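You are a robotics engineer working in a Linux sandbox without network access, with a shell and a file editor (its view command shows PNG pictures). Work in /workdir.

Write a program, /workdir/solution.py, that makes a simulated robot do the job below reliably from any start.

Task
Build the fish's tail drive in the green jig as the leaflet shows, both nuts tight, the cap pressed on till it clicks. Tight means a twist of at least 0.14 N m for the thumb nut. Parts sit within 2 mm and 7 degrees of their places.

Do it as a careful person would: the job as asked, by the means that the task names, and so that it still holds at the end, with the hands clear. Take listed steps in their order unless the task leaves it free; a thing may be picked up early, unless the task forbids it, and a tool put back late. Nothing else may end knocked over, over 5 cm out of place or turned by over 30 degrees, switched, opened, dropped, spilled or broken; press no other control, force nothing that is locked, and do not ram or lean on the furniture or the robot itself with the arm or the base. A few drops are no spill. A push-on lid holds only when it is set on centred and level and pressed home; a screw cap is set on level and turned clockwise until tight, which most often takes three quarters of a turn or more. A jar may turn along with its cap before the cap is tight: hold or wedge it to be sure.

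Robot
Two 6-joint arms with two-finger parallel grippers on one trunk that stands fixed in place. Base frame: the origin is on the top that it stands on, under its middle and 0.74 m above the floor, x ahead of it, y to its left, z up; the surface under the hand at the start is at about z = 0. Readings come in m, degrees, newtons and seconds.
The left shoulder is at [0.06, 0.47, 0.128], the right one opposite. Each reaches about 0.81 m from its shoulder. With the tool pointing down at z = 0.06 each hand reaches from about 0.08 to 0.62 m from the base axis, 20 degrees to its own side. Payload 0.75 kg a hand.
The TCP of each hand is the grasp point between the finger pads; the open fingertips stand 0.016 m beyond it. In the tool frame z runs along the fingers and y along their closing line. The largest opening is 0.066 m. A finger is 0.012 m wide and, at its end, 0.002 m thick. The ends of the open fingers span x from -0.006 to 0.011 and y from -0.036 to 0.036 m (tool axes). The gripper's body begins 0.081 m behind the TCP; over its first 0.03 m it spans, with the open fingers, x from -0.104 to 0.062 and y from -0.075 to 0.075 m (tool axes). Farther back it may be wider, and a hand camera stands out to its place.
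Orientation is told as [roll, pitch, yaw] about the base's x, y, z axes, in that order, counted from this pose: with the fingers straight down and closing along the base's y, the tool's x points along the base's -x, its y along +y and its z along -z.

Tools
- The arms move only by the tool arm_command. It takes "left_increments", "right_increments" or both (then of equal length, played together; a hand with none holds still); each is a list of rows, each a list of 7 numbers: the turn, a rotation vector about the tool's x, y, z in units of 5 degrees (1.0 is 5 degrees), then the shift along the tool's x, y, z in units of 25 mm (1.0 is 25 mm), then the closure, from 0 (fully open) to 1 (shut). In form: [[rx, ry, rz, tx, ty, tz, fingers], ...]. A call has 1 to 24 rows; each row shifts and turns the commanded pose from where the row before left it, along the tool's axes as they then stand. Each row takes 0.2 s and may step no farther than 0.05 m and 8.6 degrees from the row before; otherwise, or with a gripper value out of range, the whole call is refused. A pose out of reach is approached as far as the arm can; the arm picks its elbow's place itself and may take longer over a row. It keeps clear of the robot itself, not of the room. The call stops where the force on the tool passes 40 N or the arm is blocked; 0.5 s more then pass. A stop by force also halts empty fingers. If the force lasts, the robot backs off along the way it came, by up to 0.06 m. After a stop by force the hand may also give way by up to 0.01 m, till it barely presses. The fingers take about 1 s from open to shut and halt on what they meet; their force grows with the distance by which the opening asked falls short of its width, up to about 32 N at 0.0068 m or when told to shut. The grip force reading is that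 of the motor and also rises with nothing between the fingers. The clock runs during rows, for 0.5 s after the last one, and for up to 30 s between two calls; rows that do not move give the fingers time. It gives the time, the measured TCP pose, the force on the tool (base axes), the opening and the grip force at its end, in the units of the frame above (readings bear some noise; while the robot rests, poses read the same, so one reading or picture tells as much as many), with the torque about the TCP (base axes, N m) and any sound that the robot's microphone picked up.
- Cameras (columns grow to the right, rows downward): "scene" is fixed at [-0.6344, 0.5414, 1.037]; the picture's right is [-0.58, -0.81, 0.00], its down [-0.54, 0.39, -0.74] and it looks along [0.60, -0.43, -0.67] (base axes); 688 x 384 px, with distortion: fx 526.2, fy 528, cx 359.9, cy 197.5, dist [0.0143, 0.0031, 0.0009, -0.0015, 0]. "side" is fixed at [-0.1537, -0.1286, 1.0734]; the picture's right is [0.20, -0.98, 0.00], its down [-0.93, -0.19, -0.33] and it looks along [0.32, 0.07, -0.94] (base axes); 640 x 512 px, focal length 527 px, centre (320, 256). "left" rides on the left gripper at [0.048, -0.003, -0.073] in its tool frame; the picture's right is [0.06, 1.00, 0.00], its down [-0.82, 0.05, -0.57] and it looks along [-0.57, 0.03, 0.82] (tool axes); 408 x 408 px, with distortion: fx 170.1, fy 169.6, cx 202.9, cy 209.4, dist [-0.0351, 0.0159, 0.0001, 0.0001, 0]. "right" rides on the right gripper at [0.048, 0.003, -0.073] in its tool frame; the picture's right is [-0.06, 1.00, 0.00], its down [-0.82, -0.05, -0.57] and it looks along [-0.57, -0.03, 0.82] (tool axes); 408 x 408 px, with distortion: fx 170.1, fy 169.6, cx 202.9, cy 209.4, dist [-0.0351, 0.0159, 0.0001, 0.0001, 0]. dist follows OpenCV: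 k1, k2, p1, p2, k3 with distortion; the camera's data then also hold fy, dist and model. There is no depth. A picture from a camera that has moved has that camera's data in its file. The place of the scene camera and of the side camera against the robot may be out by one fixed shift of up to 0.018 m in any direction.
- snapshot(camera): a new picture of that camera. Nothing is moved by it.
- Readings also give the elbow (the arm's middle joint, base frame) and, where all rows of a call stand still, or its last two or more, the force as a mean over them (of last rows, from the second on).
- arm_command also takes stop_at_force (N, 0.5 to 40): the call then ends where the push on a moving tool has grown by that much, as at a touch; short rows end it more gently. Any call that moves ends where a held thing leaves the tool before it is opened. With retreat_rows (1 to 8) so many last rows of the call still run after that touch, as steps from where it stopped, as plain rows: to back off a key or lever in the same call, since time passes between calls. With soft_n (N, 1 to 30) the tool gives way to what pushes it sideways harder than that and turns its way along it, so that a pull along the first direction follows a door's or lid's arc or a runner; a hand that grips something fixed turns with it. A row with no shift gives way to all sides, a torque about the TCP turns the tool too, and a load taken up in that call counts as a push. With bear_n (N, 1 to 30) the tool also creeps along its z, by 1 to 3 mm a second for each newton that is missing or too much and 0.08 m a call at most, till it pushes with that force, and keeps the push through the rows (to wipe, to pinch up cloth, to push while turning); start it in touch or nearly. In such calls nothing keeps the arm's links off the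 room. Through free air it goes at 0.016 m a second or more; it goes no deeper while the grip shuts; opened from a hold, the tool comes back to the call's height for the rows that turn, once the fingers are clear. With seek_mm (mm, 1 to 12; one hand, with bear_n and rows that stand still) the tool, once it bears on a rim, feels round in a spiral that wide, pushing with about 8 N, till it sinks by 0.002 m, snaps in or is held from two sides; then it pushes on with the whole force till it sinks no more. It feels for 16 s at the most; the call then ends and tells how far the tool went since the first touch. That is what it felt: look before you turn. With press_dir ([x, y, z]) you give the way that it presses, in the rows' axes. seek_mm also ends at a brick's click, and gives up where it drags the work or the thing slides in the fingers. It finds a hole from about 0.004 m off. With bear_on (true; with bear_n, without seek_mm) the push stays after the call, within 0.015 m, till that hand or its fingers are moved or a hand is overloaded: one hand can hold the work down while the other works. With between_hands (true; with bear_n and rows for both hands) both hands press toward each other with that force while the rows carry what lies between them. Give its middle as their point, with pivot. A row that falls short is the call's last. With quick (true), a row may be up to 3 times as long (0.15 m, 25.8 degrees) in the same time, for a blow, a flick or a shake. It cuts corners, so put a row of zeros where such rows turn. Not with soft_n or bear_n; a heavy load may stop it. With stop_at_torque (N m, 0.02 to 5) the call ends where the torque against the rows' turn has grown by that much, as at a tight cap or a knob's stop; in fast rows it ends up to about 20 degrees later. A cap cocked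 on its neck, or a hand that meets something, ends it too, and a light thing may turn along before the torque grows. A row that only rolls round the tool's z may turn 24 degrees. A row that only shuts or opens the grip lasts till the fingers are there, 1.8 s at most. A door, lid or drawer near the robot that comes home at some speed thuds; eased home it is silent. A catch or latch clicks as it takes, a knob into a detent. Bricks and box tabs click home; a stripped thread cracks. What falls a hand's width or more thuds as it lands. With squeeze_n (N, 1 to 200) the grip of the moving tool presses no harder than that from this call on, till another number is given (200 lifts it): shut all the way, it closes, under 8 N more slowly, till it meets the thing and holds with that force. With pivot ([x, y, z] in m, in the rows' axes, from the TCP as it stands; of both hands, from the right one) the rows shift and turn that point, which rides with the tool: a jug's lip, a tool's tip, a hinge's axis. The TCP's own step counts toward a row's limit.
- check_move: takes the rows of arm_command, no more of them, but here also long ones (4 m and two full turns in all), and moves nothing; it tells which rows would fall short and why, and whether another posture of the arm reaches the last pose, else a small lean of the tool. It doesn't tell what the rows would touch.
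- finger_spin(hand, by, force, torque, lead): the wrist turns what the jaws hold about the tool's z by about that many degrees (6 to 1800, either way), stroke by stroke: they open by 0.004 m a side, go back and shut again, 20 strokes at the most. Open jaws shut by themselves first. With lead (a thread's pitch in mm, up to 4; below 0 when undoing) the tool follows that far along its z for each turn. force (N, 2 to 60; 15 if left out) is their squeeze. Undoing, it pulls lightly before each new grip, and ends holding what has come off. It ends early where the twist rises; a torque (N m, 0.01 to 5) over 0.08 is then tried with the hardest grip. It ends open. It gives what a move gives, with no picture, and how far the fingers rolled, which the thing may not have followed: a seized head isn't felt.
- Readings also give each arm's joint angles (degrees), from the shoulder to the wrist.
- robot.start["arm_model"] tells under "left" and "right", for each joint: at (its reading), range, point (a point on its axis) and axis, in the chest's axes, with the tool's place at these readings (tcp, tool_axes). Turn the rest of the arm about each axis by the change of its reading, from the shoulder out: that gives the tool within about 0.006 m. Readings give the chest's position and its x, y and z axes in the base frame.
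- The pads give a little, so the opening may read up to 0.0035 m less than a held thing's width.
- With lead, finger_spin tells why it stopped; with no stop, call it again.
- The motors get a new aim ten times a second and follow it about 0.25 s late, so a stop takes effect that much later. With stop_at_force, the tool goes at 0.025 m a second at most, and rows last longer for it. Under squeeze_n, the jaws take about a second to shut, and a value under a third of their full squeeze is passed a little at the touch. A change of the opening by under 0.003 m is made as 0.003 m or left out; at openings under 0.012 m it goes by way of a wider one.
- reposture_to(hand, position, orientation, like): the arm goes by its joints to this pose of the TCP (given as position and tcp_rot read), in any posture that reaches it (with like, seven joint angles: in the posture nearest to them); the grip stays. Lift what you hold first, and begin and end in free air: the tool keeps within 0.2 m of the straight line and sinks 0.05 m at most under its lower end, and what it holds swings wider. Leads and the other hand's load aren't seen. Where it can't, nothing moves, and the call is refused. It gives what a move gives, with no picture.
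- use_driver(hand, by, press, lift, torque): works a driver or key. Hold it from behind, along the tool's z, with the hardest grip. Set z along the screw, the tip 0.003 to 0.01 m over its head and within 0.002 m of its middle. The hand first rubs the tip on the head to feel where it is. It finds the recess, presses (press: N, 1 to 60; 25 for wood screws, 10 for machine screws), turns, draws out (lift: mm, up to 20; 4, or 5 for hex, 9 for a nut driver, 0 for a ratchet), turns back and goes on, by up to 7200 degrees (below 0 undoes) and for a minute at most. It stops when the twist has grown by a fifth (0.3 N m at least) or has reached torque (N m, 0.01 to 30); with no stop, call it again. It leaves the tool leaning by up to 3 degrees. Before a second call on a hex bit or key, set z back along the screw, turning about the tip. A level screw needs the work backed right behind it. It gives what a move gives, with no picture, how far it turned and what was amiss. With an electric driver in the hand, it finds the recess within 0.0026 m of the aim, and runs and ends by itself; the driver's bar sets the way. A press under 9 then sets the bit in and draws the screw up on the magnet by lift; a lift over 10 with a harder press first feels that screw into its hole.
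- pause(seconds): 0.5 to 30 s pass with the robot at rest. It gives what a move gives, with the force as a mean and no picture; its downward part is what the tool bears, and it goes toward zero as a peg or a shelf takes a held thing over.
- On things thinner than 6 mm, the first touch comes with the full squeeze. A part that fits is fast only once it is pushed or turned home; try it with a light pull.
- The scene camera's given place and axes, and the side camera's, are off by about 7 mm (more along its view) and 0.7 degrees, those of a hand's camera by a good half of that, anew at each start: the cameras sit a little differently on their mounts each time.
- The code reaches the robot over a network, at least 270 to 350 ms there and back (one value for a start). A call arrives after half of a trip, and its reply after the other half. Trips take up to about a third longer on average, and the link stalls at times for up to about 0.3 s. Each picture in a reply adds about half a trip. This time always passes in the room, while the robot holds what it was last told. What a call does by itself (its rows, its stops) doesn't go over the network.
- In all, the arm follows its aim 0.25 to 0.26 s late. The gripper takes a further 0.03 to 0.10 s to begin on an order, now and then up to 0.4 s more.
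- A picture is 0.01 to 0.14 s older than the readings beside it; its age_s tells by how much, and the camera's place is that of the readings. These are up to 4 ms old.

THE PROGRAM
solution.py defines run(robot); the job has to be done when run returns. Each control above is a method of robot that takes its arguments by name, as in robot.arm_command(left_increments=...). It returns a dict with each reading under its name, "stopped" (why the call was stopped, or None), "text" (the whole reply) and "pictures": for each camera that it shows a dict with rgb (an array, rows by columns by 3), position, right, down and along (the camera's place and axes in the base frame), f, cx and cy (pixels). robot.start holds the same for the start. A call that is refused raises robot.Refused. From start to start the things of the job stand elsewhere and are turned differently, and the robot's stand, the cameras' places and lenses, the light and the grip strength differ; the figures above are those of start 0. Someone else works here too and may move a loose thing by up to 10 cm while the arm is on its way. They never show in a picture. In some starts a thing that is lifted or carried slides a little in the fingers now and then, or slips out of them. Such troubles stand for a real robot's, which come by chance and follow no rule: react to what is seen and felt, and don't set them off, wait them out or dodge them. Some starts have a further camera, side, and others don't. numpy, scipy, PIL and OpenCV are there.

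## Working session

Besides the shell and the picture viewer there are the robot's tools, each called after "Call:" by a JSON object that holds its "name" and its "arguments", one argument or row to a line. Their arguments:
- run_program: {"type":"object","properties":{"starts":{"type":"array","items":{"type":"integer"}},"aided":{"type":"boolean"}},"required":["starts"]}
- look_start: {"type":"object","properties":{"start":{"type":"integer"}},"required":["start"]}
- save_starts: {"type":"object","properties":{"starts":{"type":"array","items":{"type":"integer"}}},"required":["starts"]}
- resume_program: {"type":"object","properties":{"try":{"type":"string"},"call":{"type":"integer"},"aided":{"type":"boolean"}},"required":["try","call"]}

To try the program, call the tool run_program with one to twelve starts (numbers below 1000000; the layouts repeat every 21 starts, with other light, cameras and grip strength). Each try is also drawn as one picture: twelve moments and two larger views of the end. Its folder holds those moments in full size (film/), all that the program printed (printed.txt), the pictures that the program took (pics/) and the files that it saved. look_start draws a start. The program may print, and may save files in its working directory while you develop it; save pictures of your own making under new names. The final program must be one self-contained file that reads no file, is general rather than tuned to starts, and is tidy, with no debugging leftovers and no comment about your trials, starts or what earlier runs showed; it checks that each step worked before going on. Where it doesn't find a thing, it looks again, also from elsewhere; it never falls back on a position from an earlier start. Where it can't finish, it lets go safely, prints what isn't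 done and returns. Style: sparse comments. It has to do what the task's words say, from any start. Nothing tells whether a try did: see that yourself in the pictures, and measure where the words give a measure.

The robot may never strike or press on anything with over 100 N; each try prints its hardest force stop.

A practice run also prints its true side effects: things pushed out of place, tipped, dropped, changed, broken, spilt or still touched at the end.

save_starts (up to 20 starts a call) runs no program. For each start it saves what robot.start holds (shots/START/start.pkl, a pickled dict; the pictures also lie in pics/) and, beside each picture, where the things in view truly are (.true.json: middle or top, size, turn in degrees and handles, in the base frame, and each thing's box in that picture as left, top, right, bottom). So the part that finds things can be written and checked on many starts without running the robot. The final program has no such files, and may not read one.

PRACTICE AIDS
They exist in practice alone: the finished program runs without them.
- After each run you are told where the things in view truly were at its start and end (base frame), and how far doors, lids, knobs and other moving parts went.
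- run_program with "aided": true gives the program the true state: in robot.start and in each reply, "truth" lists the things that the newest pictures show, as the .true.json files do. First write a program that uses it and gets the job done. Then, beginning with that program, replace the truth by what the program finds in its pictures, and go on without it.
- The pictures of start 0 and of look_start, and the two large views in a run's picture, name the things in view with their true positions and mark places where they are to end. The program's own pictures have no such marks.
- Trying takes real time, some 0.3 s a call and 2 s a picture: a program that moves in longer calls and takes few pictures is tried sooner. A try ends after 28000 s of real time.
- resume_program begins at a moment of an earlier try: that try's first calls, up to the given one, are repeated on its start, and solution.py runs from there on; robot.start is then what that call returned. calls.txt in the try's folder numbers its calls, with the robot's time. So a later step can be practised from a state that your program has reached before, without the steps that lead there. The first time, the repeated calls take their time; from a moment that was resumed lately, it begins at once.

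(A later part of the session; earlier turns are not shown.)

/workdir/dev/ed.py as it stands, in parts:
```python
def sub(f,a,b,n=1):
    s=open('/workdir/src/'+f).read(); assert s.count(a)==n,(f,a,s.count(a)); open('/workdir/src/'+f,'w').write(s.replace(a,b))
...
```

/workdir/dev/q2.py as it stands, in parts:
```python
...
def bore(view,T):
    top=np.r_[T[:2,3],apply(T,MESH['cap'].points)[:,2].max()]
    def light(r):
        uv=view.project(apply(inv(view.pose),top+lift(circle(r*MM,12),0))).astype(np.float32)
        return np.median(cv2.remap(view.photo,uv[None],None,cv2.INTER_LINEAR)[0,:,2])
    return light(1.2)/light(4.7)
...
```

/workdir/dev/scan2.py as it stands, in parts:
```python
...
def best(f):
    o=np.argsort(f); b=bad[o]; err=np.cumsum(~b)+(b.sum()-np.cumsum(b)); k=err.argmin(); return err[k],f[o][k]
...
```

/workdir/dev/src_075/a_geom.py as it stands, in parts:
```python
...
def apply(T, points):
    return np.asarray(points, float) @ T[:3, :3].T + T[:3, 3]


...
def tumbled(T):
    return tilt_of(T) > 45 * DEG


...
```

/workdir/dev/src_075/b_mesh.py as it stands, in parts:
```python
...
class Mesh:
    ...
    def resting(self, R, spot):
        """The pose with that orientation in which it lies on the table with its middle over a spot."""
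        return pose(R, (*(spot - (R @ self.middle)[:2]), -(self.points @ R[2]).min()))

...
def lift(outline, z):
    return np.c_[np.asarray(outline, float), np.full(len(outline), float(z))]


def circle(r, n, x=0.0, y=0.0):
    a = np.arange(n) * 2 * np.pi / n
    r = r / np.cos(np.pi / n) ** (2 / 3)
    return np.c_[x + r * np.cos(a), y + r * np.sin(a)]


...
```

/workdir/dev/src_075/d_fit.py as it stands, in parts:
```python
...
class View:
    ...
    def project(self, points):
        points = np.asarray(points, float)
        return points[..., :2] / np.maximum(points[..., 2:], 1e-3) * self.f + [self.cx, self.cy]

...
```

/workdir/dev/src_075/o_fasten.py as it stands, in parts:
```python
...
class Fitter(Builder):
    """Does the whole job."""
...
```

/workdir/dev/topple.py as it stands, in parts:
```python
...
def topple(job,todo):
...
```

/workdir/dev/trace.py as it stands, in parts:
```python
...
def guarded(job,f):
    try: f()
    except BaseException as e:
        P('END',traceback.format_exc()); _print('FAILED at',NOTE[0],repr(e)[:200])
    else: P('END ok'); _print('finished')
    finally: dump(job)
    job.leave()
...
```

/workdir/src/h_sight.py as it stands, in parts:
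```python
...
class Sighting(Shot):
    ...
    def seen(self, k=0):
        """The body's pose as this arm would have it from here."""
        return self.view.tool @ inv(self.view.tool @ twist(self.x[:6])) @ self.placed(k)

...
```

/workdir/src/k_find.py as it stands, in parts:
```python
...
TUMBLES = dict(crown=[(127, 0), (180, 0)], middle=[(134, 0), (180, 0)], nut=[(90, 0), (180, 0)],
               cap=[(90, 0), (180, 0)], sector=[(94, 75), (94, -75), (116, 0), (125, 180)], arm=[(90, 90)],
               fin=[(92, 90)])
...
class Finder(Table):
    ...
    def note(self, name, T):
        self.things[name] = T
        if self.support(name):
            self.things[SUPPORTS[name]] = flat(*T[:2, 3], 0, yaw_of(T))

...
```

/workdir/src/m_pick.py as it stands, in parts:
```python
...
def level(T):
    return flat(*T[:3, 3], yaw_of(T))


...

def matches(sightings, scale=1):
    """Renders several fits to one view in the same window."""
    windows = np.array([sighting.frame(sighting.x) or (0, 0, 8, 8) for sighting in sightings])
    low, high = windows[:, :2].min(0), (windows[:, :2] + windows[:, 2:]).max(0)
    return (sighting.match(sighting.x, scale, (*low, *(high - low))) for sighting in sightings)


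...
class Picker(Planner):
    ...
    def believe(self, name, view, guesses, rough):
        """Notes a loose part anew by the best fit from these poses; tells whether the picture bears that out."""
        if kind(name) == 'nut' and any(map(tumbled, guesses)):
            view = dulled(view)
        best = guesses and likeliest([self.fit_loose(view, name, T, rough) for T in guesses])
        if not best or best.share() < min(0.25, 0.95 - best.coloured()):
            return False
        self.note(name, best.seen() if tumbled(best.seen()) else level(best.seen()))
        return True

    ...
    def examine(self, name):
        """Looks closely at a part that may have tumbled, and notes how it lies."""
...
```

```bash
cd /workdir; cat > /tmp/e.py <<'E'
exec(open('/workdir/dev/ed.py').read())
sub('m_pick.py',"""        self.note(name, best.seen() if tumbled(best.seen()) else level(best.seen()))
""","""        T = best.seen()
        if name == 'cap' and name in self.upset and abs(T[2, 2]) > 0.9:
            T = MESH[name].resting(DOWN if hollow(view, T) else np.eye(3), T[:2, 3])
        self.note(name, T if tumbled(T) else level(T))
""")
sub('m_pick.py',"def matches(",'''def hollow(view, T):
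    """Whether the upper end of the cap, standing in that pose, shows its dark bore."""
    def blue(radius):
        ring = lift(circle(radius, 12, *T[:2, 3]), apply(T, MESH['cap'].points)[:, 2].max())
        lookup = view.project(apply(inv(view.pose), ring)).astype(np.float32)[None]
        return np.median(cv2.remap(view.photo, lookup, None, cv2.INTER_LINEAR)[..., 2])

    return blue(1.2 * MM) < 0.8 * blue(4.7 * MM)


def matches(''')
sub('k_find.py',"cap=[(90, 0), (180, 0)]","cap=[(90, 0)]")
E
python /tmp/e.py; cat dev/topple.py; cat dev/driver.py; cat dev/lib.py; cat dev/harness.py; grep -n "DOWN =" src/*
```

```text
exec(open('/workdir/dev/trace.py').read())
def topple(job,todo):
    ins=job.insert; plan=job.plan; rng=np.random.default_rng(int(job.rig.robot.start['left_position'][0]*1e5))
    def myplan(name):
        if name not in todo or name not in job.things: return plan(name)
        job.seating=lambda *a,**k:(0,0)
        try: o=[g for arm in job.arms for l in (32*DEG,-32*DEG) for g in job.grasps(arm,name,l) if job.allowed(g.arm,job.things[name]@g.hold)]
        finally: del job.seating
        if not o: todo.remove(name); P('NO LEANED GRASP',name); return plan(name)
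        return min(o,key=cost_of)
    def insert(arm):
        name,grip=arm.load
        if name not in todo: return ins(arm)
        todo.remove(name)
        swung=np.arctan2(grip[0,2],-grip[2,2]); sp=job.space(arm,arm.gap+.012).alone()
        rest=MESH[kind(name)].resting(DOWN@turn([0,-np.sign(swung)*LEAN,0])@grip[:3,:3],np.zeros(2))
        o=[]
        for T in job.free_places(name,rest):
            T=shift(z=.006)@T
            c=strain(sp,T@inv(grip),.5)
            if c<2.5 and job.allowed(arm,T@inv(grip)): o.append(T)
            if len(o)>5: break
        if not o: P('NO PLACE',name); return ins(arm)
        T=o[rng.integers(len(o))]; P('TOPPLE',name,pz(T))
        job.space(arm).go(shift(z=.025)@T@inv(grip)); arm.straight(T@inv(grip),.03,False)
        job.release(arm); job.things[name]=level(T); job.things[name][2,3]=0; job.loosed=arm
        raise Trouble('toppled')
    job.insert=insert; job.plan=myplan
exec(open('/workdir/dev/trace.py').read())
def run(robot):
    job=Fitter(Spy(robot))
    guarded(job,job.build)
import glob,pickle,sys,time,inspect
sys.path.insert(0,'/workdir/dev')
from sheet import *
for _f in sorted(glob.glob('/workdir/src/*.py')): exec(compile(open(_f).read(),_f,'exec'))
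np.set_printoptions(precision=2,suppress=True,linewidth=200)
def snaps(run): return [l for l in pickle.load(open(sorted(glob.glob('/workdir/runs/%s*/log.pkl'%run))[0],'rb'))['log'] if l['tag']=='snap']
def truth_pose(l,name,near=None):
    c=[t for t in l['truth'] if t['name']==name]
    if near is not None: c.sort(key=lambda t:norm(np.array(t['centre'][:2])-near))
    t=c[0]; return flat(t['centre'][0],t['centre'][1],t['foot_top_z'][0],t['yaw']*DEG)
def overlay(view,bodies,window,k=4,gam=0.6,lab=None,alpha=0.6):
    x0,y0,w,h=window
    a=crop(view.rgb.clip(0,255),x0,y0,w,h,k,gam,lab)
    quads=np.concatenate([apply(T,m.faces) for m,T in bodies])
    idx,_=raster(view,quads,window,k)
    labs=np.r_[0,np.concatenate([1+1000*i+np.argmax(m.shading>0.999,1) for i,(m,T) in enumerate(bodies)])][idx]
    e=np.zeros(idx.shape,bool); e[:,:-1]|=labs[:,:-1]!=labs[:,1:]; e[:-1]|=labs[:-1]!=labs[1:]
    a[e]=(a[e]*(1-alpha)+alpha*np.array([0,255,255])).astype('uint8')
    return a
# dev logging around the real code
exec(open('/workdir/dev/lib.py').read()); exec(open('/workdir/dev/parts0.py').read())
U=np.r_[[1e3]*3,[1/DEG]*3]
LOG=[]; NOTE=['']; CALLS=[0]
class Spy:
    def __init__(s,robot): s.r=robot; s.start=robot.start; s.Refused=robot.Refused; s.truth=robot.start.get('truth'); s.time=robot.start['time']
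    def __getattr__(s,name):
        f=getattr(s.r,name)
        def call(**kw):
            CALLS[0]+=1
            r=f(**kw)
            if name=='snapshot': s.picture=r['pictures'][kw['camera']]; s.truth=r.get('truth') or s.truth
            s.time=r.get('time',s.time)
            return r
        return call
_look=look
def look(arm):
    v=_look(arm); r=arm.rig.robot; v.n=len(LOG)
    LOG.append(dict(pic=r.picture,hand=arm.hand,q=arm.q,gap=arm.gap,truth=r.truth,note=NOTE[0],call=CALLS[0],load=arm.load)); return v
def draw(s,name=None,k=2):
    v=s.view; a=overlay(v,list(zip(s.meshes,s.poses(s.x))),(0,0,408,408),k,0.7,'%d %s'%(v.n,NOTE[0]),0.45)
    cv2.imwrite(name or 'ov_%03d.jpg'%v.n,a)
def dump(job):
    pickle.dump(dict(log=LOG,moves=MOVES,start=job.rig.robot.start,arms={a.hand:dict(errors=a.errors,mount=a.mount,blur=a.blur,table=a.table) for a in job.arms},things=job.things),open('log.pkl','wb'))
def save_state(job,name):
    c=job.calibration
    st=dict(arms=[{k:v for k,v in vars(a).items() if k!='rig'} for a in job.arms],
            job={k:v for k,v in vars(job).items() if k not in('rig','arms','views','calibration') and not callable(v)},
            cal={**{k:v for k,v in vars(c).items() if k not in('arms','records')},'records':{k:(v[0].hand,*v[1:]) for k,v in c.records.items()}})
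    for a in st['arms']: a['chain']=vars(a['chain'])
    st['start']=job.rig.robot.start; st['call']=CALLS[0]
    pickle.dump(st,open('state_%s.pkl'%name,'wb')); globals().get('P',print)('STATE',name,'call',CALLS[0],'t=%.0f'%job.rig.robot.time)
def load_state(job,path):
    st=pickle.load(open(path,'rb'))
    for a,d in zip(job.arms,st['arms']):
        d=dict(d); vars(a.chain).update(d.pop('chain')); vars(a).update(d); a.take(job.rig.robot.start)
    vars(job).update(st['job']); job.upset=getattr(job,'upset',set()); job.area=job.area or Delaunay([T[:2,3] for T in job.things.values()]); c=job.calibration=Calibration(job.arms,st['cal']['first']); vars(c).update(st['cal'])
    c.records={k:(job.arms[v[0]=='right'],*v[1:]) for k,v in c.records.items()}
def resume(robot,run,name,cls=None):
    import os
    d=sorted(glob.glob('/workdir/runs/%s*'%run))[0]; spy=Spy.__new__(Spy); spy.r=robot; spy.Refused=robot.Refused; spy.time=0
    st=pickle.load(open(d+'/state_%s.pkl'%name,'rb'))
    spy.start=dict(st.get('start') or pickle.load(open(d+'/log.pkl','rb'))['start']); spy.truth=spy.start.get('truth')
    CALLS[0]=st.get('call',55)
    r=spy.pause(seconds=.5); spy.start.update({k:v for k,v in r.items() if k not in('pictures','truth','arm_model')})
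    job=(cls or Table)(spy); load_state(job,d+'/state_%s.pkl'%name); return job
MOVES=[]
_send=Arm.send
def send(self,aims,**kw):
    q0=self.q
    try: _send(self,aims,**kw)
    finally: MOVES.append(dict(hand=self.hand,aims=np.array(aims),q0=q0,q=self.q,force=self.force,note=NOTE[0],call=CALLS[0],torque=self.rig.reply.get(self.hand+'_moment')))
Arm.send=send
src/a_geom.py:20:DOWN = np.diag([-1.0, 1.0, -1.0])
```

```bash
cd /workdir; cat > solution.py <<'E'
exec(open('/workdir/dev/topple.py').read())
def run(robot):
    job=Fitter(Spy(robot)); stock=job.take_stock
    def both():
        stock()
        for name in ('crown','middle','sector','arm','cap','nut 1'):
            if name in job.things: job.upset.add(name); job.examine(name)
    job.take_stock=both
    topple(job,['crown','middle','sector','arm','cap'])
    guarded(job,job.build)
E
```

```text
(no output)
```

Call:
{"name": "run_program", "arguments": {
  "starts": [325,327],
  "aided": true
}}

```text
start 325: the program ran to its end; ended at 2689 s after 1309 calls; force stops 0; side effects: none; picture: runs/076_start325/film.png
truly, at the start (base frame, m): drive chassis middle [0.076, 0.243, 0.024], turned 18.0 degrees; drive motor middle [0.304, -0.04, 0.008], turned -43.0 degrees; crown gear middle [0.184, 0.331, 0.008], turned 154.0 degrees; middle gear middle [0.047, 0.077, 0.008], turned -111.0 degrees; sector gear middle [0.246, -0.099, 0.017], turned 14.0 degrees; gear bridge middle [0.032, -0.215, 0.015], turned -108.0 degrees; fin arm middle [0.152, -0.27, 0.011], turned 31.0 degrees; tail fin middle [0.277, -0.314, 0.095], turned -4.0 degrees; thumb nut middle [0.146, -0.179, 0.008], turned 49.0 degrees; thumb nut middle [0.035, -0.343, 0.008], turned 173.0 degrees; shaft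 cap middle [0.322, -0.409, 0.007], turned 113.0 degrees; leaflet middle [0.51, -0.066, 0.133], turned -96.0 degrees; fin stand middle [0.277, -0.314, 0.012], turned -94.0 degrees; bridge rest middle [0.031, -0.217, 0.006], turned -108.0 degrees
truly, at the end (base frame, m): drive chassis middle [0.165, -0.001, 0.034], turned -90.0 degrees; drive motor middle [0.166, 0.04, 0.022], turned -90.0 degrees; crown gear middle [0.165, 0.012, 0.022], turned -144.0 degrees; middle gear middle [0.165, -0.008, 0.03], turned 32.0 degrees; sector gear middle [0.165, -0.033, 0.046], turned -90.0 degrees; gear bridge middle [0.165, 0.0, 0.042], turned -90.0 degrees; fin arm middle [0.165, -0.035, 0.058], turned 91.0 degrees; tail fin middle [0.166, -0.035, 0.137], turned -89.0 degrees; thumb nut middle [0.165, 0.07, 0.053], turned 45.0 degrees; thumb nut middle [0.165, -0.072, 0.053], turned 161.0 degrees; shaft cap middle [0.165, -0.035, 0.062], turned -24.0 degrees; fin stand middle [0.278, -0.314, 0.012], turned -94.0 degrees; bridge rest middle [0.031, -0.217, 0.006], turned -108.0 degrees
toppled; trying again
the crown fell beside its seat; trying again
toppled; trying again
the middle fell beside its seat; trying again
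toppled; trying again
the sector fell beside its seat; trying again
the sector has to be taken anew; trying again
toppled; trying again
the arm fell beside its seat; trying again
toppled; trying again
the cap fell beside its seat; trying again
the cap has to be taken anew; trying again
the cap has to be taken anew; trying again
finished

start 327: the program ran to its end; ended at 2542 s after 1339 calls; force stops 0; side effects: none; picture: runs/076_start327/film.png
truly, at the start (base frame, m): drive chassis middle [0.08, -0.227, 0.024], turned -173.0 degrees; drive motor middle [0.286, -0.296, 0.008], turned 44.0 degrees; crown gear middle [0.24, -0.43, 0.008], turned 78.0 degrees; middle gear middle [0.05, -0.116, 0.008], turned 126.0 degrees; sector gear middle [0.152, -0.319, 0.017], turned 32.0 degrees; gear bridge middle [0.222, 0.156, 0.015], turned 79.0 degrees; fin arm middle [0.105, 0.191, 0.011], turned -16.0 degrees; tail fin middle [0.019, 0.24, 0.095], turned -179.0 degrees; thumb nut middle [0.32, 0.218, 0.008], turned -17.0 degrees; thumb nut middle [0.269, 0.003, 0.008], turned 77.0 degrees; shaft cap middle [0.02, 0.072, 0.007], turned 135.0 degrees; bridge rest middle [0.222, 0.159, 0.006], turned 79.0 degrees; fin stand middle [0.019, 0.24, 0.012], turned 91.0 degrees
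truly, at the end (base frame, m): drive chassis middle [0.135, -0.05, 0.034], turned 90.0 degrees; drive motor middle [0.135, -0.091, 0.022], turned 90.0 degrees; crown gear middle [0.135, -0.062, 0.022], turned -170.0 degrees; middle gear middle [0.135, -0.042, 0.03], turned 4.0 degrees; sector gear middle [0.135, -0.018, 0.046], turned 90.0 degrees; gear bridge middle [0.136, -0.05, 0.042], turned 89.0 degrees; fin arm middle [0.136, -0.016, 0.058], turned 90.0 degrees; tail fin middle [0.136, -0.016, 0.137], turned -90.0 degrees; thumb nut middle [0.136, 0.021, 0.053], turned -48.0 degrees; thumb nut middle [0.135, -0.121, 0.053], turned 84.0 degrees; shaft cap middle [0.135, -0.015, 0.062], turned -29.0 degrees; fin stand middle [0.019, 0.278, 0.012], turned 91.0 degrees; bridge rest middle [0.222, 0.159, 0.006], turned 79.0 degrees
toppled; trying again
the crown fell beside its seat; trying again
toppled; trying again
the middle fell beside its seat; trying again
toppled; trying again
the sector fell beside its seat; trying again
the sector has to be taken anew; trying again
toppled; trying again
the arm fell beside its seat; trying again
toppled; trying again
the cap fell beside its seat; trying again
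the cap has to be taken anew; trying again
finished
```

```bash
cd /workdir; grep -h "EXAMINED\|TOPPLE\|NO LEAN\|NO PLACE" runs/076*/trace.txt | cut -c1-200; grep -h "====" runs/076_start325/trace.txt | tail -1
```

```text
[67]  EXAMINED crown None [188.8 331.5   0. ] yaw 0.0 tilt 0.0 TRUTH [214. 285.] yaw 154 tilt 0 z [ 0. 16.] cpu 1
[83]  EXAMINED middle pic 26 share 0.76 [50.3 78.2 -0.4] yaw 4.3 tilt 0.0 TRUTH [47. 77.] yaw -111 tilt 0 z [ 0. 15.] cpu 2
[99]  EXAMINED sector pic 28 share 0.73 [250.8 -98.2  -0.3] yaw 13.2 tilt 0.0 TRUTH [246. -99.] yaw 14 tilt 0 z [ 0. 34.] cpu 2
[113]  EXAMINED arm pic 32 share 0.90 [ 154.3 -269.2   -0.3] yaw -59.5 tilt 0.0 TRUTH [ 152. -270.] yaw 121 tilt 0 z [ 0. 22.] cpu 2
[125]  EXAMINED cap pic 34 share 0.74 [ 321.8 -409.3   -0. ] yaw 0.0 tilt 0.0 TRUTH [ 322. -409.] yaw 113 tilt 0 z [ 0. 13.] cpu 1
[141]  EXAMINED nut 1 pic 37 share 0.71 [ 148.1 -178.2   -0.4] yaw -0.4 tilt 0.0 TRUTH [ 146. -179.] yaw 49 tilt 0 z [ 0. 16.] cpu 2
[264]  EXAMINED crown pic 51 share 0.84 [217.9 285.7  -0. ] yaw 3.8 tilt 0.0 TRUTH [214. 285.] yaw 154 tilt 0 z [ 0. 16.] cpu 1
[313] TOPPLE crown [ 57.7 164.6  19.2] yaw 53.3 tilt 70.7
[340]  EXAMINED crown pic 59 share 0.85 [ 52.4 158.6   0.1] yaw -2.3 tilt 0.0 TRUTH [ 49. 157.] yaw -161 tilt 0 z [ 0. 16.] cpu 1
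[445] TOPPLE middle [313.3  -9.5  21.1] yaw 58.9 tilt 71.2
[471]  EXAMINED middle pic 83 share 0.75 [308.3 -22.6  -0.3] yaw -3.4 tilt 0.0 TRUTH [305. -23.] yaw 16 tilt 0 z [ 0. 15.] cpu 2
[514] TOPPLE sector [ 63.2 242.7  25.3] yaw -79.1 tilt 69.9
[565]  EXAMINED sector pic 106 share 0.59 [ 76.  243.2   7.7] yaw -89.7 tilt 94.3 TRUTH [ 70. 225.] yaw 2 tilt 94 z [-11.  25.] cpu 2
[605]  EXAMINED sector pic 112 share 0.80 [ 68.1 168.3  -0.1] yaw -59.1 tilt 0.0 TRUTH [ 63. 169.] yaw -58 tilt 0 z [ 0. 34.] cpu 2
[1002] TOPPLE arm [322.5   5.6  48.4] yaw -121.2 tilt 70.2
[1029]  EXAMINED arm pic 151 share 0.89 [338.7  33.1  -0.6] yaw 59.9 tilt 0.0 TRUTH [336.  33.] yaw 60 tilt 0 z [ 0. 22.] cpu 2
[1075] TOPPLE cap [  24.4 -116.7   12.6] yaw -25.4 tilt 69.8
[1106]  EXAMINED cap pic 167 share 0.58 [  45.  -127.1   12.6] yaw 0.0 tilt 180.0 TRUTH [  42. -128.] yaw 124 tilt 180 z [ 0. 13.] cpu 1
[1181]  EXAMINED cap pic 173 share 0.68 [ 95.9 184.    6.6] yaw -107.4 tilt 90.3 TRUTH [ 90. 176.] yaw -18 tilt 87 z [ 0. 14.] cpu 1
[1223]  EXAMINED cap pic 178 share 0.72 [ 64.6 171.7  -0. ] yaw 0.0 tilt 0.0 TRUTH [ 61. 170.] yaw -37 tilt 0 z [ 0. 13.] cpu 1
[56]  EXAMINED crown pic 17 share 0.84 [ 238.4 -430.9   -0.5] yaw 4.4 tilt 0.0 TRUTH [ 240. -430.] yaw 78 tilt 0 z [ 0. 16.] cpu 2
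[73]  EXAMINED middle pic 21 share 0.80 [  54.  -117.1   -0.3] yaw 6.0 tilt 0.0 TRUTH [  50. -116.] yaw 126 tilt 0 z [ 0. 15.] cpu 2
[84]  EXAMINED sector pic 23 share 0.55 [ 154.3 -320.    -0.2] yaw 31.7 tilt 0.0 TRUTH [ 152. -319.] yaw 32 tilt 0 z [ 0. 34.] cpu 2
[94]  EXAMINED arm pic 28 share 0.89 [110.8 190.   -0.2] yaw 73.2 tilt 0.0 TRUTH [105. 191.] yaw 74 tilt 0 z [ 0. 22.] cpu 1
[102]  EXAMINED cap pic 30 share 0.67 [24.8 71.8 -0. ] yaw 0.0 tilt 0.0 TRUTH [20. 72.] yaw 135 tilt 0 z [ 0. 13.] cpu 1
[118]  EXAMINED nut 1 pic 32 share 0.90 [273.5   0.    0.4] yaw 1.4 tilt 0.0 TRUTH [269.   3.] yaw 77 tilt 0 z [ 0. 16.] cpu 2
[228] TOPPLE crown [267.1 -71.4  19.1] yaw -165.0 tilt 69.2
[254]  EXAMINED crown pic 49 share 0.85 [279.  -61.6   0.1] yaw -5.0 tilt 0.0 TRUTH [276. -59.] yaw 171 tilt 0 z [ 0. 16.] cpu 1
[388] TOPPLE middle [  23.3 -116.2   21.1] yaw -25.4 tilt 70.8
[416]  EXAMINED middle pic 71 share 0.67 [  12.4 -105.3   -0. ] yaw 3.7 tilt 0.0 TRUTH [   8. -104.] yaw 68 tilt 0 z [ 0. 15.] cpu 2
[519] TOPPLE sector [  17.  -110.3   16.2] yaw -25.1 tilt 69.7
[546]  EXAMINED sector pic 86 share 0.43 [  13.  -103.3    7.8] yaw -50.7 tilt 93.8 TRUTH [  18. -116.] yaw 41 tilt 94 z [-11.  25.] cpu 3
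[590]  EXAMINED sector pic 93 share 0.78 [ 216.9 -299.5   -0.3] yaw -77.3 tilt 0.0 TRUTH [ 216. -296.] yaw -76 tilt 0 z [ 0. 34.] cpu 2
[1045] TOPPLE arm [251.1  18.9  48.9] yaw 102.9 tilt 72.3
[1071]  EXAMINED arm pic 131 share 0.91 [253.4 -14.6  -0.2] yaw 85.3 tilt 0.0 TRUTH [250. -13.] yaw 266 tilt 0 z [ 0. 22.] cpu 2
[1156] TOPPLE cap [162.  302.5  12.6] yaw -98.8 tilt 69.9
[1186]  EXAMINED cap pic 148 share 0.56 [168.7 300.9   6.4] yaw -91.9 tilt 88.2 TRUTH [161. 296.] yaw 177 tilt 87 z [-3. 17.] cpu 1
[1230]  EXAMINED cap pic 156 share 0.60 [210.8 320.7  -0. ] yaw 0.0 tilt 0.0 TRUTH [203. 323.] yaw 91 tilt 0 z [ 0. 13.] cpu 1
[1273] ==== install fin t=2598 cpu 213 mem 333
```

```bash
cd /workdir; cp dev/driver.py solution.py; rm -rf dev/src_076; cp -r src dev/src_076
```

```text
(no output)
```

Call:
{"name": "run_program", "arguments": {
  "starts": [328,329,330,331,332,333,334,335,336,342],
  "aided": true
}}

```text
start 328: the program ran to its end; ended at 1710 s after 764 calls; force stops 0; side effects: none; picture: runs/077_start328/film.png
truly, at the start (base frame, m): drive chassis middle [0.226, 0.297, 0.024], turned -105.0 degrees; drive motor middle [0.088, 0.126, 0.008], turned 177.0 degrees; crown gear middle [0.183, 0.138, 0.008], turned 172.0 degrees; middle gear middle [0.244, 0.064, 0.008], turned -118.0 degrees; sector gear middle [0.259, -0.09, 0.017], turned -17.0 degrees; gear bridge middle [0.026, -0.171, 0.015], turned -82.0 degrees; fin arm middle [0.166, -0.327, 0.011], turned -14.0 degrees; tail fin middle [0.256, -0.372, 0.095], turned 0.0 degrees; thumb nut middle [0.098, -0.304, 0.008], turned 68.0 degrees; thumb nut middle [0.244, -0.184, 0.008], turned -166.0 degrees; shaft cap middle [0.304, -0.218, 0.007], turned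 158.0 degrees; leaflet middle [0.475, 0.055, 0.133], turned -101.0 degrees; fin stand middle [0.256, -0.372, 0.012], turned -90.0 degrees; bridge rest middle [0.027, -0.174, 0.006], turned -82.0 degrees
truly, at the end (base frame, m): drive chassis middle [0.166, -0.049, 0.034], turned -90.0 degrees; drive motor middle [0.166, -0.008, 0.022], turned -90.0 degrees; crown gear middle [0.166, -0.037, 0.022], turned 159.0 degrees; middle gear middle [0.165, -0.057, 0.03], turned -131.0 degrees; sector gear middle [0.166, -0.082, 0.046], turned -93.0 degrees; gear bridge middle [0.165, -0.049, 0.042], turned -91.0 degrees; fin arm middle [0.165, -0.084, 0.058], turned -91.0 degrees; tail fin middle [0.165, -0.084, 0.137], turned -91.0 degrees; thumb nut middle [0.166, -0.12, 0.053], turned 75.0 degrees; thumb nut middle [0.166, 0.022, 0.053], turned 179.0 degrees; shaft cap middle [0.166, -0.084, 0.062], turned -140.0 degrees; fin stand middle [0.256, -0.372, 0.012], turned -90.0 degrees
finished

start 329: the program ran to its end; ended at 1749 s after 780 calls; force stops 0; side effects: none; picture: runs/077_start329/film.png
truly, at the start (base frame, m): drive chassis middle [0.182, 0.199, 0.024], turned 50.0 degrees; drive motor middle [0.255, 0.342, 0.008], turned 86.0 degrees; crown gear middle [0.303, -0.045, 0.008], turned -80.0 degrees; middle gear middle [0.359, 0.174, 0.008], turned -154.0 degrees; sector gear middle [0.029, 0.14, 0.017], turned -99.0 degrees; gear bridge middle [0.117, -0.276, 0.015], turned -123.0 degrees; fin arm middle [0.265, -0.175, 0.011], turned -154.0 degrees; tail fin middle [0.282, -0.386, 0.095], turned 21.0 degrees; thumb nut middle [0.063, 0.074, 0.008], turned 82.0 degrees; thumb nut middle [-0.019, -0.309, 0.008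], turned -3.0 degrees; shaft cap middle [0.005, -0.191, 0.007], turned 64.0 degrees; leaflet middle [0.496, -0.016, 0.133], turned -92.0 degrees; fin stand middle [0.282, -0.386, 0.012], turned -69.0 degrees; bridge rest middle [0.115, -0.279, 0.006], turned -123.0 degrees
truly, at the end (base frame, m): drive chassis middle [0.165, -0.05, 0.034], turned -90.0 degrees; drive motor middle [0.165, -0.009, 0.022], turned -90.0 degrees; crown gear middle [0.165, -0.038, 0.022], turned -66.0 degrees; middle gear middle [0.165, -0.058, 0.03], turned 91.0 degrees; sector gear middle [0.165, -0.082, 0.046], turned -89.0 degrees; gear bridge middle [0.164, -0.05, 0.042], turned -90.0 degrees; fin arm middle [0.165, -0.084, 0.058], turned 91.0 degrees; tail fin middle [0.166, -0.084, 0.137], turned 91.0 degrees; thumb nut middle [0.166, 0.021, 0.053], turned -11.0 degrees; thumb nut middle [0.165, -0.121, 0.053], turned -44.0 degrees; shaft cap middle [0.165, -0.084, 0.062], turned 34.0 degrees; fin stand middle [0.282, -0.386, 0.012], turned -69.0 degrees; bridge rest middle [0.115, -0.279, 0.006], turned -123.0 degrees
the fin is not between the fingers; trying again
finished

start 330: the program ran to its end; ended at 1926 s after 827 calls; force stops 0; side effects: none; picture: runs/077_start330/film.png
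truly, at the start (base frame, m): drive chassis middle [0.173, 0.26, 0.024], turned 105.0 degrees; drive motor middle [0.24, -0.059, 0.008], turned -85.0 degrees; crown gear middle [0.106, 0.126, 0.008], turned 156.0 degrees; middle gear middle [0.049, 0.09, 0.008], turned -156.0 degrees; sector gear middle [0.315, -0.115, 0.017], turned 40.0 degrees; gear bridge middle [0.065, -0.27, 0.015], turned -71.0 degrees; fin arm middle [0.316, 0.022, 0.011], turned -148.0 degrees; tail fin middle [0.314, -0.432, 0.017], turned 28.0 degrees; thumb nut middle [0.186, -0.195, 0.008], turned 21.0 degrees; thumb nut middle [0.318, -0.217, 0.008], turned 78.0 degrees; shaft cap middle [0.411, -0.366, 0.007], turned 89.0 degrees; leaflet middle [0.49, -0.037, 0.133], turned -87.0 degrees; fin stand middle [0.317, -0.355, 0.012], turned -50.0 degrees; bridge rest middle [0.066, -0.272, 0.006], turned -71.0 degrees
truly, at the end (base frame, m): drive chassis middle [0.165, -0.05, 0.034], turned -90.0 degrees; drive motor middle [0.166, -0.009, 0.022], turned -90.0 degrees; crown gear middle [0.165, -0.038, 0.022], turned 145.0 degrees; middle gear middle [0.165, -0.058, 0.03], turned -165.0 degrees; sector gear middle [0.165, -0.083, 0.046], turned -89.0 degrees; gear bridge middle [0.165, -0.05, 0.042], turned -90.0 degrees; fin arm middle [0.165, -0.085, 0.058], turned 91.0 degrees; tail fin middle [0.165, -0.085, 0.137], turned 91.0 degrees; thumb nut middle [0.165, 0.021, 0.053], turned 36.0 degrees; thumb nut middle [0.164, -0.121, 0.053], turned 109.0 degrees; shaft cap middle [0.165, -0.085, 0.062], turned 160.0 degrees; fin stand middle [0.318, -0.355, 0.012], turned -50.0 degrees; bridge rest middle [0.066, -0.272, 0.006], turned -71.0 degrees
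the fin sat askew; trying again
finished

start 331: the program ran to its end; ended at 1667 s after 768 calls; force stops 0; side effects: none; picture: runs/077_start331/film.png
truly, at the start (base frame, m): drive chassis middle [0.107, 0.179, 0.024], turned 157.0 degrees; drive motor middle [0.088, 0.051, 0.008], turned -122.0 degrees; crown gear middle [0.334, -0.053, 0.008], turned 139.0 degrees; middle gear middle [-0.029, 0.167, 0.008], turned -127.0 degrees; sector gear middle [0.233, 0.1, 0.017], turned 1.0 degrees; gear bridge middle [0.079, -0.266, 0.015], turned -89.0 degrees; fin arm middle [0.261, -0.079, 0.011], turned 17.0 degrees; tail fin middle [0.21, -0.301, 0.095], turned 2.0 degrees; thumb nut middle [0.36, -0.169, 0.008], turned -78.0 degrees; thumb nut middle [0.126, -0.359, 0.008], turned -55.0 degrees; shaft cap middle [0.138, -0.227, 0.007], turned 122.0 degrees; leaflet middle [0.499, 0.044, 0.133], turned -87.0 degrees; fin stand middle [0.21, -0.301, 0.012], turned -88.0 degrees; bridge rest middle [0.079, -0.268, 0.006], turned -89.0 degrees
truly, at the end (base frame, m): drive chassis middle [0.165, -0.05, 0.034], turned -90.0 degrees; drive motor middle [0.166, -0.009, 0.022], turned -90.0 degrees; crown gear middle [0.165, -0.037, 0.022], turned 152.0 degrees; middle gear middle [0.165, -0.057, 0.03], turned -67.0 degrees; sector gear middle [0.165, -0.082, 0.046], turned -89.0 degrees; gear bridge middle [0.165, -0.049, 0.042], turned -91.0 degrees; fin arm middle [0.166, -0.084, 0.058], turned -89.0 degrees; tail fin middle [0.166, -0.084, 0.137], turned -89.0 degrees; thumb nut middle [0.166, 0.021, 0.053], turned 35.0 degrees; thumb nut middle [0.165, -0.121, 0.053], turned -66.0 degrees; shaft cap middle [0.165, -0.084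, 0.062], turned 46.0 degrees; fin stand middle [0.23, -0.334, 0.012], turned -88.0 degrees; bridge rest middle [0.079, -0.268, 0.006], turned -89.0 degrees
finished

start 332: the program ran to its end; ended at 1576 s after 767 calls; force stops 0; side effects: none; picture: runs/077_start332/film.png
truly, at the start (base frame, m): drive chassis middle [0.155, 0.216, 0.024], turned -81.0 degrees; drive motor middle [0.229, 0.084, 0.008], turned 77.0 degrees; crown gear middle [0.405, 0.19, 0.008], turned -82.0 degrees; middle gear middle [-0.007, 0.154, 0.008], turned 70.0 degrees; sector gear middle [0.292, 0.129, 0.017], turned 52.0 degrees; gear bridge middle [0.024, -0.17, 0.015], turned -66.0 degrees; fin arm middle [0.187, -0.34, 0.011], turned 170.0 degrees; tail fin middle [0.277, -0.372, 0.095], turned 14.0 degrees; thumb nut middle [0.304, -0.184, 0.008], turned 93.0 degrees; thumb nut middle [0.095, -0.308, 0.008], turned 18.0 degrees; shaft cap middle [0.23, -0.149, 0.007], turned -81.0 degrees; leaflet middle [0.475, -0.096, 0.133], turned -93.0 degrees; fin stand middle [0.277, -0.372, 0.012], turned -76.0 degrees; bridge rest middle [0.025, -0.172, 0.006], turned -66.0 degrees
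truly, at the end (base frame, m): drive chassis middle [0.165, -0.05, 0.034], turned -90.0 degrees; drive motor middle [0.166, -0.009, 0.022], turned -91.0 degrees; crown gear middle [0.166, -0.037, 0.022], turned -52.0 degrees; middle gear middle [0.165, -0.057, 0.03], turned 72.0 degrees; sector gear middle [0.165, -0.082, 0.046], turned -90.0 degrees; gear bridge middle [0.165, -0.049, 0.042], turned -90.0 degrees; fin arm middle [0.165, -0.084, 0.058], turned 90.0 degrees; tail fin middle [0.166, -0.083, 0.137], turned -90.0 degrees; thumb nut middle [0.165, 0.021, 0.053], turned 106.0 degrees; thumb nut middle [0.165, -0.121, 0.053], turned 9.0 degrees; shaft cap middle [0.165, -0.084, 0.062], turned 23.0 degrees; fin stand middle [0.314, -0.363, 0.012], turned -77.0 degrees
the fin is not between the fingers; trying again
finished

start 333: the program ran to its end; ended at 1543 s after 731 calls; force stops 0; side effects: none; picture: runs/077_start333/film.png
truly, at the start (base frame, m): drive chassis middle [0.244, 0.276, 0.024], turned -136.0 degrees; drive motor middle [0.076, 0.261, 0.008], turned -25.0 degrees; crown gear middle [0.014, 0.107, 0.008], turned 166.0 degrees; middle gear middle [0.063, 0.11, 0.008], turned -51.0 degrees; sector gear middle [0.31, -0.012, 0.017], turned 32.0 degrees; gear bridge middle [0.072, -0.175, 0.015], turned -82.0 degrees; fin arm middle [0.167, -0.21, 0.011], turned 178.0 degrees; tail fin middle [0.291, -0.318, 0.095], turned -32.0 degrees; thumb nut middle [0.245, -0.016, 0.008], turned 18.0 degrees; thumb nut middle [0.316, 0.111, 0.008], turned -151.0 degrees; shaft cap middle [0.139, -0.287, 0.007], turned 2.0 degrees; leaflet middle [0.501, -0.042, 0.133], turned -88.0 degrees; fin stand middle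 [0.291, -0.318, 0.012], turned -122.0 degrees; bridge rest middle [0.072, -0.177, 0.006], turned -82.0 degrees
truly, at the end (base frame, m): drive chassis middle [0.165, 0.0, 0.034], turned -90.0 degrees; drive motor middle [0.165, 0.041, 0.022], turned -91.0 degrees; crown gear middle [0.165, 0.012, 0.022], turned -122.0 degrees; middle gear middle [0.165, -0.008, 0.03], turned -48.0 degrees; sector gear middle [0.165, -0.033, 0.046], turned -90.0 degrees; gear bridge middle [0.164, 0.0, 0.042], turned -91.0 degrees; fin arm middle [0.165, -0.035, 0.058], turned 89.0 degrees; tail fin middle [0.164, -0.035, 0.137], turned -91.0 degrees; thumb nut middle [0.165, -0.071, 0.053], turned 74.0 degrees; thumb nut middle [0.166, 0.071, 0.053], turned -166.0 degrees; shaft cap middle [0.165, -0.035, 0.062], turned 11.0 degrees; fin stand middle [0.291, -0.318, 0.012], turned -123.0 degrees; bridge rest middle [0.072, -0.177, 0.006], turned -82.0 degrees
the left arm stopped: left hand out of reach, approached as far as the arm can; trying again
finished

start 334: the program ran to its end; ended at 1552 s after 719 calls; force stops 0; side effects: none; picture: runs/077_start334/film.png
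truly, at the start (base frame, m): drive chassis middle [0.099, 0.176, 0.024], turned 35.0 degrees; drive motor middle [0.31, 0.038, 0.008], turned -53.0 degrees; crown gear middle [0.252, -0.062, 0.008], turned 164.0 degrees; middle gear middle [0.244, 0.24, 0.008], turned 47.0 degrees; sector gear middle [0.25, 0.005, 0.017], turned 89.0 degrees; gear bridge middle [0.05, -0.183, 0.015], turned -92.0 degrees; fin arm middle [0.129, -0.289, 0.011], turned -119.0 degrees; tail fin middle [0.282, -0.356, 0.095], turned 6.0 degrees; thumb nut middle [0.349, -0.125, 0.008], turned -169.0 degrees; thumb nut middle [0.387, -0.21, 0.008], turned 112.0 degrees; shaft cap middle [0.444, -0.234, 0.007], turned -110.0 degrees; leaflet middle [0.467, 0.123, 0.133], turned -97.0 degrees; fin stand middle [0.282, -0.356, 0.012], turned -84.0 degrees; bridge rest middle [0.05, -0.186, 0.006], turned -92.0 degrees
truly, at the end (base frame, m): drive chassis middle [0.165, -0.05, 0.034], turned -90.0 degrees; drive motor middle [0.166, -0.008, 0.022], turned -90.0 degrees; crown gear middle [0.165, -0.037, 0.022], turned 163.0 degrees; middle gear middle [0.165, -0.057, 0.03], turned 7.0 degrees; sector gear middle [0.165, -0.082, 0.046], turned -89.0 degrees; gear bridge middle [0.165, -0.049, 0.042], turned -91.0 degrees; fin arm middle [0.165, -0.084, 0.058], turned 90.0 degrees; tail fin middle [0.165, -0.084, 0.137], turned -90.0 degrees; thumb nut middle [0.165, -0.121, 0.053], turned 169.0 degrees; thumb nut middle [0.166, 0.021, 0.053], turned 160.0 degrees; shaft cap middle [0.165, -0.084, 0.062], turned -62.0 degrees; fin stand middle [0.281, -0.357, 0.012], turned -85.0 degrees; leaflet middle [0.467, 0.123, 0.133], turned -97.0 degrees; bridge rest middle [0.05, -0.186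, 0.006], turned -92.0 degrees
finished

start 335: the program ran to its end; ended at 1579 s after 721 calls; force stops 0; side effects: none; picture: runs/077_start335/film.png
truly, at the start (base frame, m): drive chassis middle [0.256, 0.122, 0.024], turned 94.0 degrees; drive motor middle [0.073, 0.183, 0.008], turned 22.0 degrees; crown gear middle [0.077, 0.274, 0.008], turned -51.0 degrees; middle gear middle [0.012, 0.1, 0.008], turned -54.0 degrees; sector gear middle [0.294, -0.013, 0.017], turned -80.0 degrees; gear bridge middle [0.014, -0.192, 0.015], turned -69.0 degrees; fin arm middle [0.224, -0.152, 0.011], turned 22.0 degrees; tail fin middle [0.305, -0.182, 0.095], turned -11.0 degrees; thumb nut middle [0.088, 0.016, 0.008], turned 76.0 degrees; thumb nut middle [0.108, -0.345, 0.008], turned 129.0 degrees; shaft cap middle [0.167, -0.106, 0.007], turned 68.0 degrees; leaflet middle [0.472, 0.005, 0.133], turned -91.0 degrees; fin stand middle [0.305, -0.182, 0.012], turned -101.0 degrees; bridge rest middle [0.015, -0.194, 0.006], turned -69.0 degrees
truly, at the end (base frame, m): drive chassis middle [0.165, 0.049, 0.034], turned -90.0 degrees; drive motor middle [0.165, 0.091, 0.022], turned -90.0 degrees; crown gear middle [0.165, 0.062, 0.022], turned -43.0 degrees; middle gear middle [0.165, 0.042, 0.03], turned -165.0 degrees; sector gear middle [0.165, 0.017, 0.046], turned -91.0 degrees; gear bridge middle [0.165, 0.05, 0.042], turned -91.0 degrees; fin arm middle [0.165, 0.015, 0.058], turned -91.0 degrees; tail fin middle [0.165, 0.014, 0.137], turned -91.0 degrees; thumb nut middle [0.165, 0.12, 0.053], turned 28.0 degrees; thumb nut middle [0.165, -0.022, 0.053], turned 146.0 degrees; shaft cap middle [0.165, 0.015, 0.062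], turned 67.0 degrees; fin stand middle [0.305, -0.182, 0.012], turned -101.0 degrees; bridge rest middle [0.015, -0.194, 0.006], turned -69.0 degrees
finished

start 336: the program ran to its end; ended at 1602 s after 748 calls; force stops 0; side effects: none; picture: runs/077_start336/film.png
truly, at the start (base frame, m): drive chassis middle [0.263, 0.366, 0.024], turned 28.0 degrees; drive motor middle [0.198, 0.101, 0.008], turned 156.0 degrees; crown gear middle [0.142, 0.118, 0.008], turned 126.0 degrees; middle gear middle [0.042, 0.198, 0.008], turned -156.0 degrees; sector gear middle [0.249, 0.045, 0.017], turned 57.0 degrees; gear bridge middle [0.101, -0.248, 0.015], turned -75.0 degrees; fin arm middle [0.222, -0.462, 0.011], turned 128.0 degrees; tail fin middle [0.297, -0.343, 0.095], turned 1.0 degrees; thumb nut middle [0.2, -0.234, 0.008], turned 122.0 degrees; thumb nut middle [0.275, -0.065, 0.008], turned 89.0 degrees; shaft cap middle [0.207, -0.402, 0.007], turned -83.0 degrees; leaflet middle [0.459, -0.049, 0.133], turned -81.0 degrees; fin stand middle [0.297, -0.343, 0.012], turned -89.0 degrees; bridge rest middle [0.102, -0.251, 0.006], turned -75.0 degrees
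truly, at the end (base frame, m): drive chassis middle [0.165, -0.05, 0.034], turned -90.0 degrees; drive motor middle [0.165, -0.008, 0.022], turned -91.0 degrees; crown gear middle [0.165, -0.037, 0.022], turned 95.0 degrees; middle gear middle [0.165, -0.057, 0.03], turned -162.0 degrees; sector gear middle [0.165, -0.082, 0.046], turned -92.0 degrees; gear bridge middle [0.165, -0.049, 0.042], turned -91.0 degrees; fin arm middle [0.165, -0.085, 0.058], turned -91.0 degrees; tail fin middle [0.165, -0.084, 0.137], turned -91.0 degrees; thumb nut middle [0.165, 0.021, 0.053], turned 166.0 degrees; thumb nut middle [0.164, -0.121, 0.053], turned 112.0 degrees; shaft cap middle [0.165, -0.084, 0.062], turned -172.0 degrees; fin stand middle [0.298, -0.343, 0.012], turned -90.0 degrees; bridge rest middle [0.102, -0.251, 0.006], turned -75.0 degrees
finished

start 342: the program ran to its end; ended at 1607 s after 793 calls; force stops 0; side effects: none; picture: runs/077_start342/film.png
truly, at the start (base frame, m): drive chassis middle [0.279, 0.104, 0.024], turned -50.0 degrees; drive motor middle [0.197, 0.405, 0.008], turned -97.0 degrees; crown gear middle [0.27, 0.239, 0.008], turned 151.0 degrees; middle gear middle [0.1, 0.183, 0.008], turned -54.0 degrees; sector gear middle [0.275, -0.021, 0.017], turned 50.0 degrees; gear bridge middle [0.093, -0.124, 0.015], turned -69.0 degrees; fin arm middle [0.101, -0.297, 0.011], turned 6.0 degrees; tail fin middle [0.21, -0.261, 0.095], turned 7.0 degrees; thumb nut middle [0.018, -0.16, 0.008], turned -25.0 degrees; thumb nut middle [0.058, -0.284, 0.008], turned -6.0 degrees; shaft cap middle [0.267, -0.136, 0.007], turned -153.0 degrees; leaflet middle [0.494, 0.012, 0.133], turned -98.0 degrees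; fin stand middle [0.21, -0.261, 0.012], turned -83.0 degrees; bridge rest middle [0.094, -0.126, 0.006], turned -69.0 degrees
truly, at the end (base frame, m): drive chassis middle [0.164, 0.049, 0.034], turned -90.0 degrees; drive motor middle [0.164, 0.091, 0.022], turned -90.0 degrees; crown gear middle [0.164, 0.062, 0.022], turned 120.0 degrees; middle gear middle [0.164, 0.042, 0.03], turned -49.0 degrees; sector gear middle [0.164, 0.017, 0.046], turned -92.0 degrees; gear bridge middle [0.164, 0.05, 0.042], turned -90.0 degrees; fin arm middle [0.164, 0.015, 0.058], turned -91.0 degrees; tail fin middle [0.164, 0.015, 0.137], turned -91.0 degrees; thumb nut middle [0.164, -0.022, 0.053], turned -64.0 degrees; thumb nut middle [0.164, 0.12, 0.053], turned 83.0 degrees; shaft cap middle [0.164, 0.015, 0.062], turned -124.0 degrees; fin stand middle [0.211, -0.262, 0.012], turned -84.0 degrees
the motor has to be taken anew; trying again
finished
```

```bash
cd /workdir; for s in 329 332; do echo == $s; grep -B6 -A8 "PRINT the fin is not" runs/077_start$s/trace.txt | cut -c1-210; done; echo == 333; grep -B8 -A6 "PRINT the left" runs/077_start333/trace.txt | cut -c1-210
```

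```text
== 329
[690]  CHECK cap 0.0 TRUTH [165. -85.] yaw 33 tilt 0 z [55. 68.]
[690] STATE pressed call 690 t=1463
[690] ==== install fin t=1463 cpu 171 mem 333
[691] plan fin cost 0.5 right yaw 0 lean 0 width 3
[695]  loose fin pic 99 share 0.71 moved [-7.1 -1.6 -0.6  0.   0.   3.7] [ 289.7 -386.3   11.4] yaw 111.7 tilt 0.0 TRUTH [ 282. -386.] yaw 111 tilt 0 z [ 12. 177.]
[699]  loose fin NOT SEEN pic 100 TRUTH [ 282. -386.] yaw 111 tilt 0 z [ 12. 177.]
[699] PRINT the fin is not between the fingers; trying again
[700] ==== install fin t=1486 cpu 172 mem 333
[711]  EXAMINED fin pic 101 share 0.78 [ 289.  -385.4   10.4] yaw 110.9 tilt 0.0 TRUTH [ 282. -386.] yaw 111 tilt 0 z [ 12. 177.] cpu 4
[712] plan fin cost 0.5 right yaw 180 lean 0 width 3
[715]  loose fin pic 104 share 0.84 moved [ 0.1  0.2  0.5  0.   0.  -0.1] [ 288.8 -385.4   10.9] yaw 110.8 tilt 0.0 TRUTH [ 282. -386.] yaw 111 tilt 0 z [ 12. 177.]
[719]  loose fin pic 105 share 0.76 moved [ 0.3  0.4 -0.6  0.   0.   0.6] [ 288.3 -385.3   10.3] yaw 111.4 tilt 0.0 TRUTH [ 282. -386.] yaw 111 tilt 0 z [ 12. 177.]
[723]  held fin pic 106 share 0.79 change [ 0.9  0.4 -0.2  0.  -0.4 -0.1  2.4] gap 2.3 TRUTH [ 282. -386.] yaw 111 tilt 0 z [ 37. 202.]
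[726]   OFFER [0. 0.]
[730]  works fin pic 108 shares [0.66 0.81 0.75 0.79] tool [ 1.4  0.2  0.7 -0.1 -0.7 -0. ] first [ 0.2  0.1 -0.3  0.1  0.2 -0.   2.5] off [  -1.2    0.4   22.     1.3    0.  -179.4]
== 332
[596]  CHECK nut 2 0.0 TRUTH [ 165. -121.] yaw 9 tilt 0 z [45. 61.]
[596] STATE tight2 call 596 t=1244
[596] ==== install arm t=1244 cpu 149 mem 322
[610] plan fin cost 0.5 right yaw 0 lean 0 width 3
[614]  loose fin pic 82 share 0.68 moved [ 4.2 -0.3  0.1  0.   0.  -2.6] [ 277.  -368.    12.1] yaw 105.4 tilt 0.0 TRUTH [ 277. -372.] yaw 104 tilt 0 z [ 12. 177.]
[618]  loose fin NOT SEEN pic 83 TRUTH [ 277. -372.] yaw 104 tilt 0 z [ 12. 177.]
[618] PRINT the fin is not between the fingers; trying again
[619] ==== install arm t=1270 cpu 151 mem 322
[642]  EXAMINED fin pic 86 share 0.76 [ 274.8 -367.1   10.4] yaw 104.8 tilt 0.0 TRUTH [ 277. -372.] yaw 104 tilt 0 z [ 12. 177.] cpu 3
[643] plan fin cost 0.6 right yaw 180 lean 0 width 3
[647]  loose fin pic 87 share 0.69 moved [-0.2 -1.1 -0.2  0.   0.  -0.7] [ 275.9 -367.    10.3] yaw 104.0 tilt 0.0 TRUTH [ 277. -372.] yaw 104 tilt 0 z [ 12. 177.]
[651]  loose fin pic 88 share 0.69 moved [ 0.   0.8 -0.3  0.   0.   0.5] [ 275.2 -367.2   10. ] yaw 104.6 tilt 0.0 TRUTH [ 277. -372.] yaw 104 tilt 0 z [ 12. 177.]
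[654]    ?? MOVED stand [ 277. -372.   12.] [ 314. -363.   12.] tilt 0
[657]  loose fin pic 89 share 0.76 moved [-0.1  1.2 -1.1  0.   0.  -0.2] [ 312.8 -356.8   10.9] yaw 104.1 tilt 0.0 TRUTH [ 313. -363.] yaw 103 tilt 1 z [ 12. 177.]
[657]  ROOM [ 277.  -368.    12.1] yaw 105.4 tilt 0.0 -> [ 312.8 -356.8   10.9] yaw 104.1 tilt 0.0
== 333
[78]  works chassis pic 27 shares [0.54 0.8 ] tool [ 0.1 -0.1  0.3  0.1  0.2 -0. ] first [-0.1  0.  -0.1  0.1  0.1 -0.  -0. ] off [ 0.4  0.5  0.4  0.7  0.1 -0. ]
[78]    offset [0.7 0.5] xy [ 0.5 -0.4] F [ 0.6 -1.5 -0.7]
[78]   LET GO swing 0.0
[85]  seated chassis pic 28 shares [0.81 0.81] tool [-0.7  0.   0.1 -0.   0.4  0. ] col 0.91 off [0.5 0.  1.1 0.3 0.1 0.1] TRUTH [165.  -1.] yaw -90 tilt 0 z [10. 57.]
[85]  CHECK chassis 0.0 TRUTH [165.  -1.] yaw -90 tilt 0 z [10. 57.]
[85] STATE chassis call 85 t=258
[86] ==== install crown t=262 cpu 68 mem 335
[88] plan crown cost 0.5 left yaw -135 lean 0 width 10
[93] PRINT the left arm stopped: left hand out of reach, approached as far as the arm can; trying again
[94] ==== install crown t=278 cpu 69 mem 335
[98] plan crown cost 0.6 left yaw -150 lean 8 width 10
[102]  loose crown pic 29 share 0.83 moved [ 1.4 -0.5  0.   0.   0.   2.4] [ 10.4 108.9   0. ] yaw 2.4 tilt 0.0 TRUTH [ 14. 107.] yaw 166 tilt 0 z [ 0. 16.]
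[106]  loose crown pic 30 share 0.75 moved [-0.2 -0.5 -0.2  0.   0.  -0. ] [ 10.2 108.4  -0.1] yaw 2.4 tilt 0.0 TRUTH [ 14. 107.] yaw 166 tilt 0 z [ 0. 16.]
[110]  held crown pic 31 share 0.71 change [-0.6 -0.3  0.4 -0.3  0.8 -0.3  2.1] gap 7.6 TRUTH [ 15. 106.] yaw 165 tilt 0 z [25. 40.]
[115]   OFFER [0. 0.]
```

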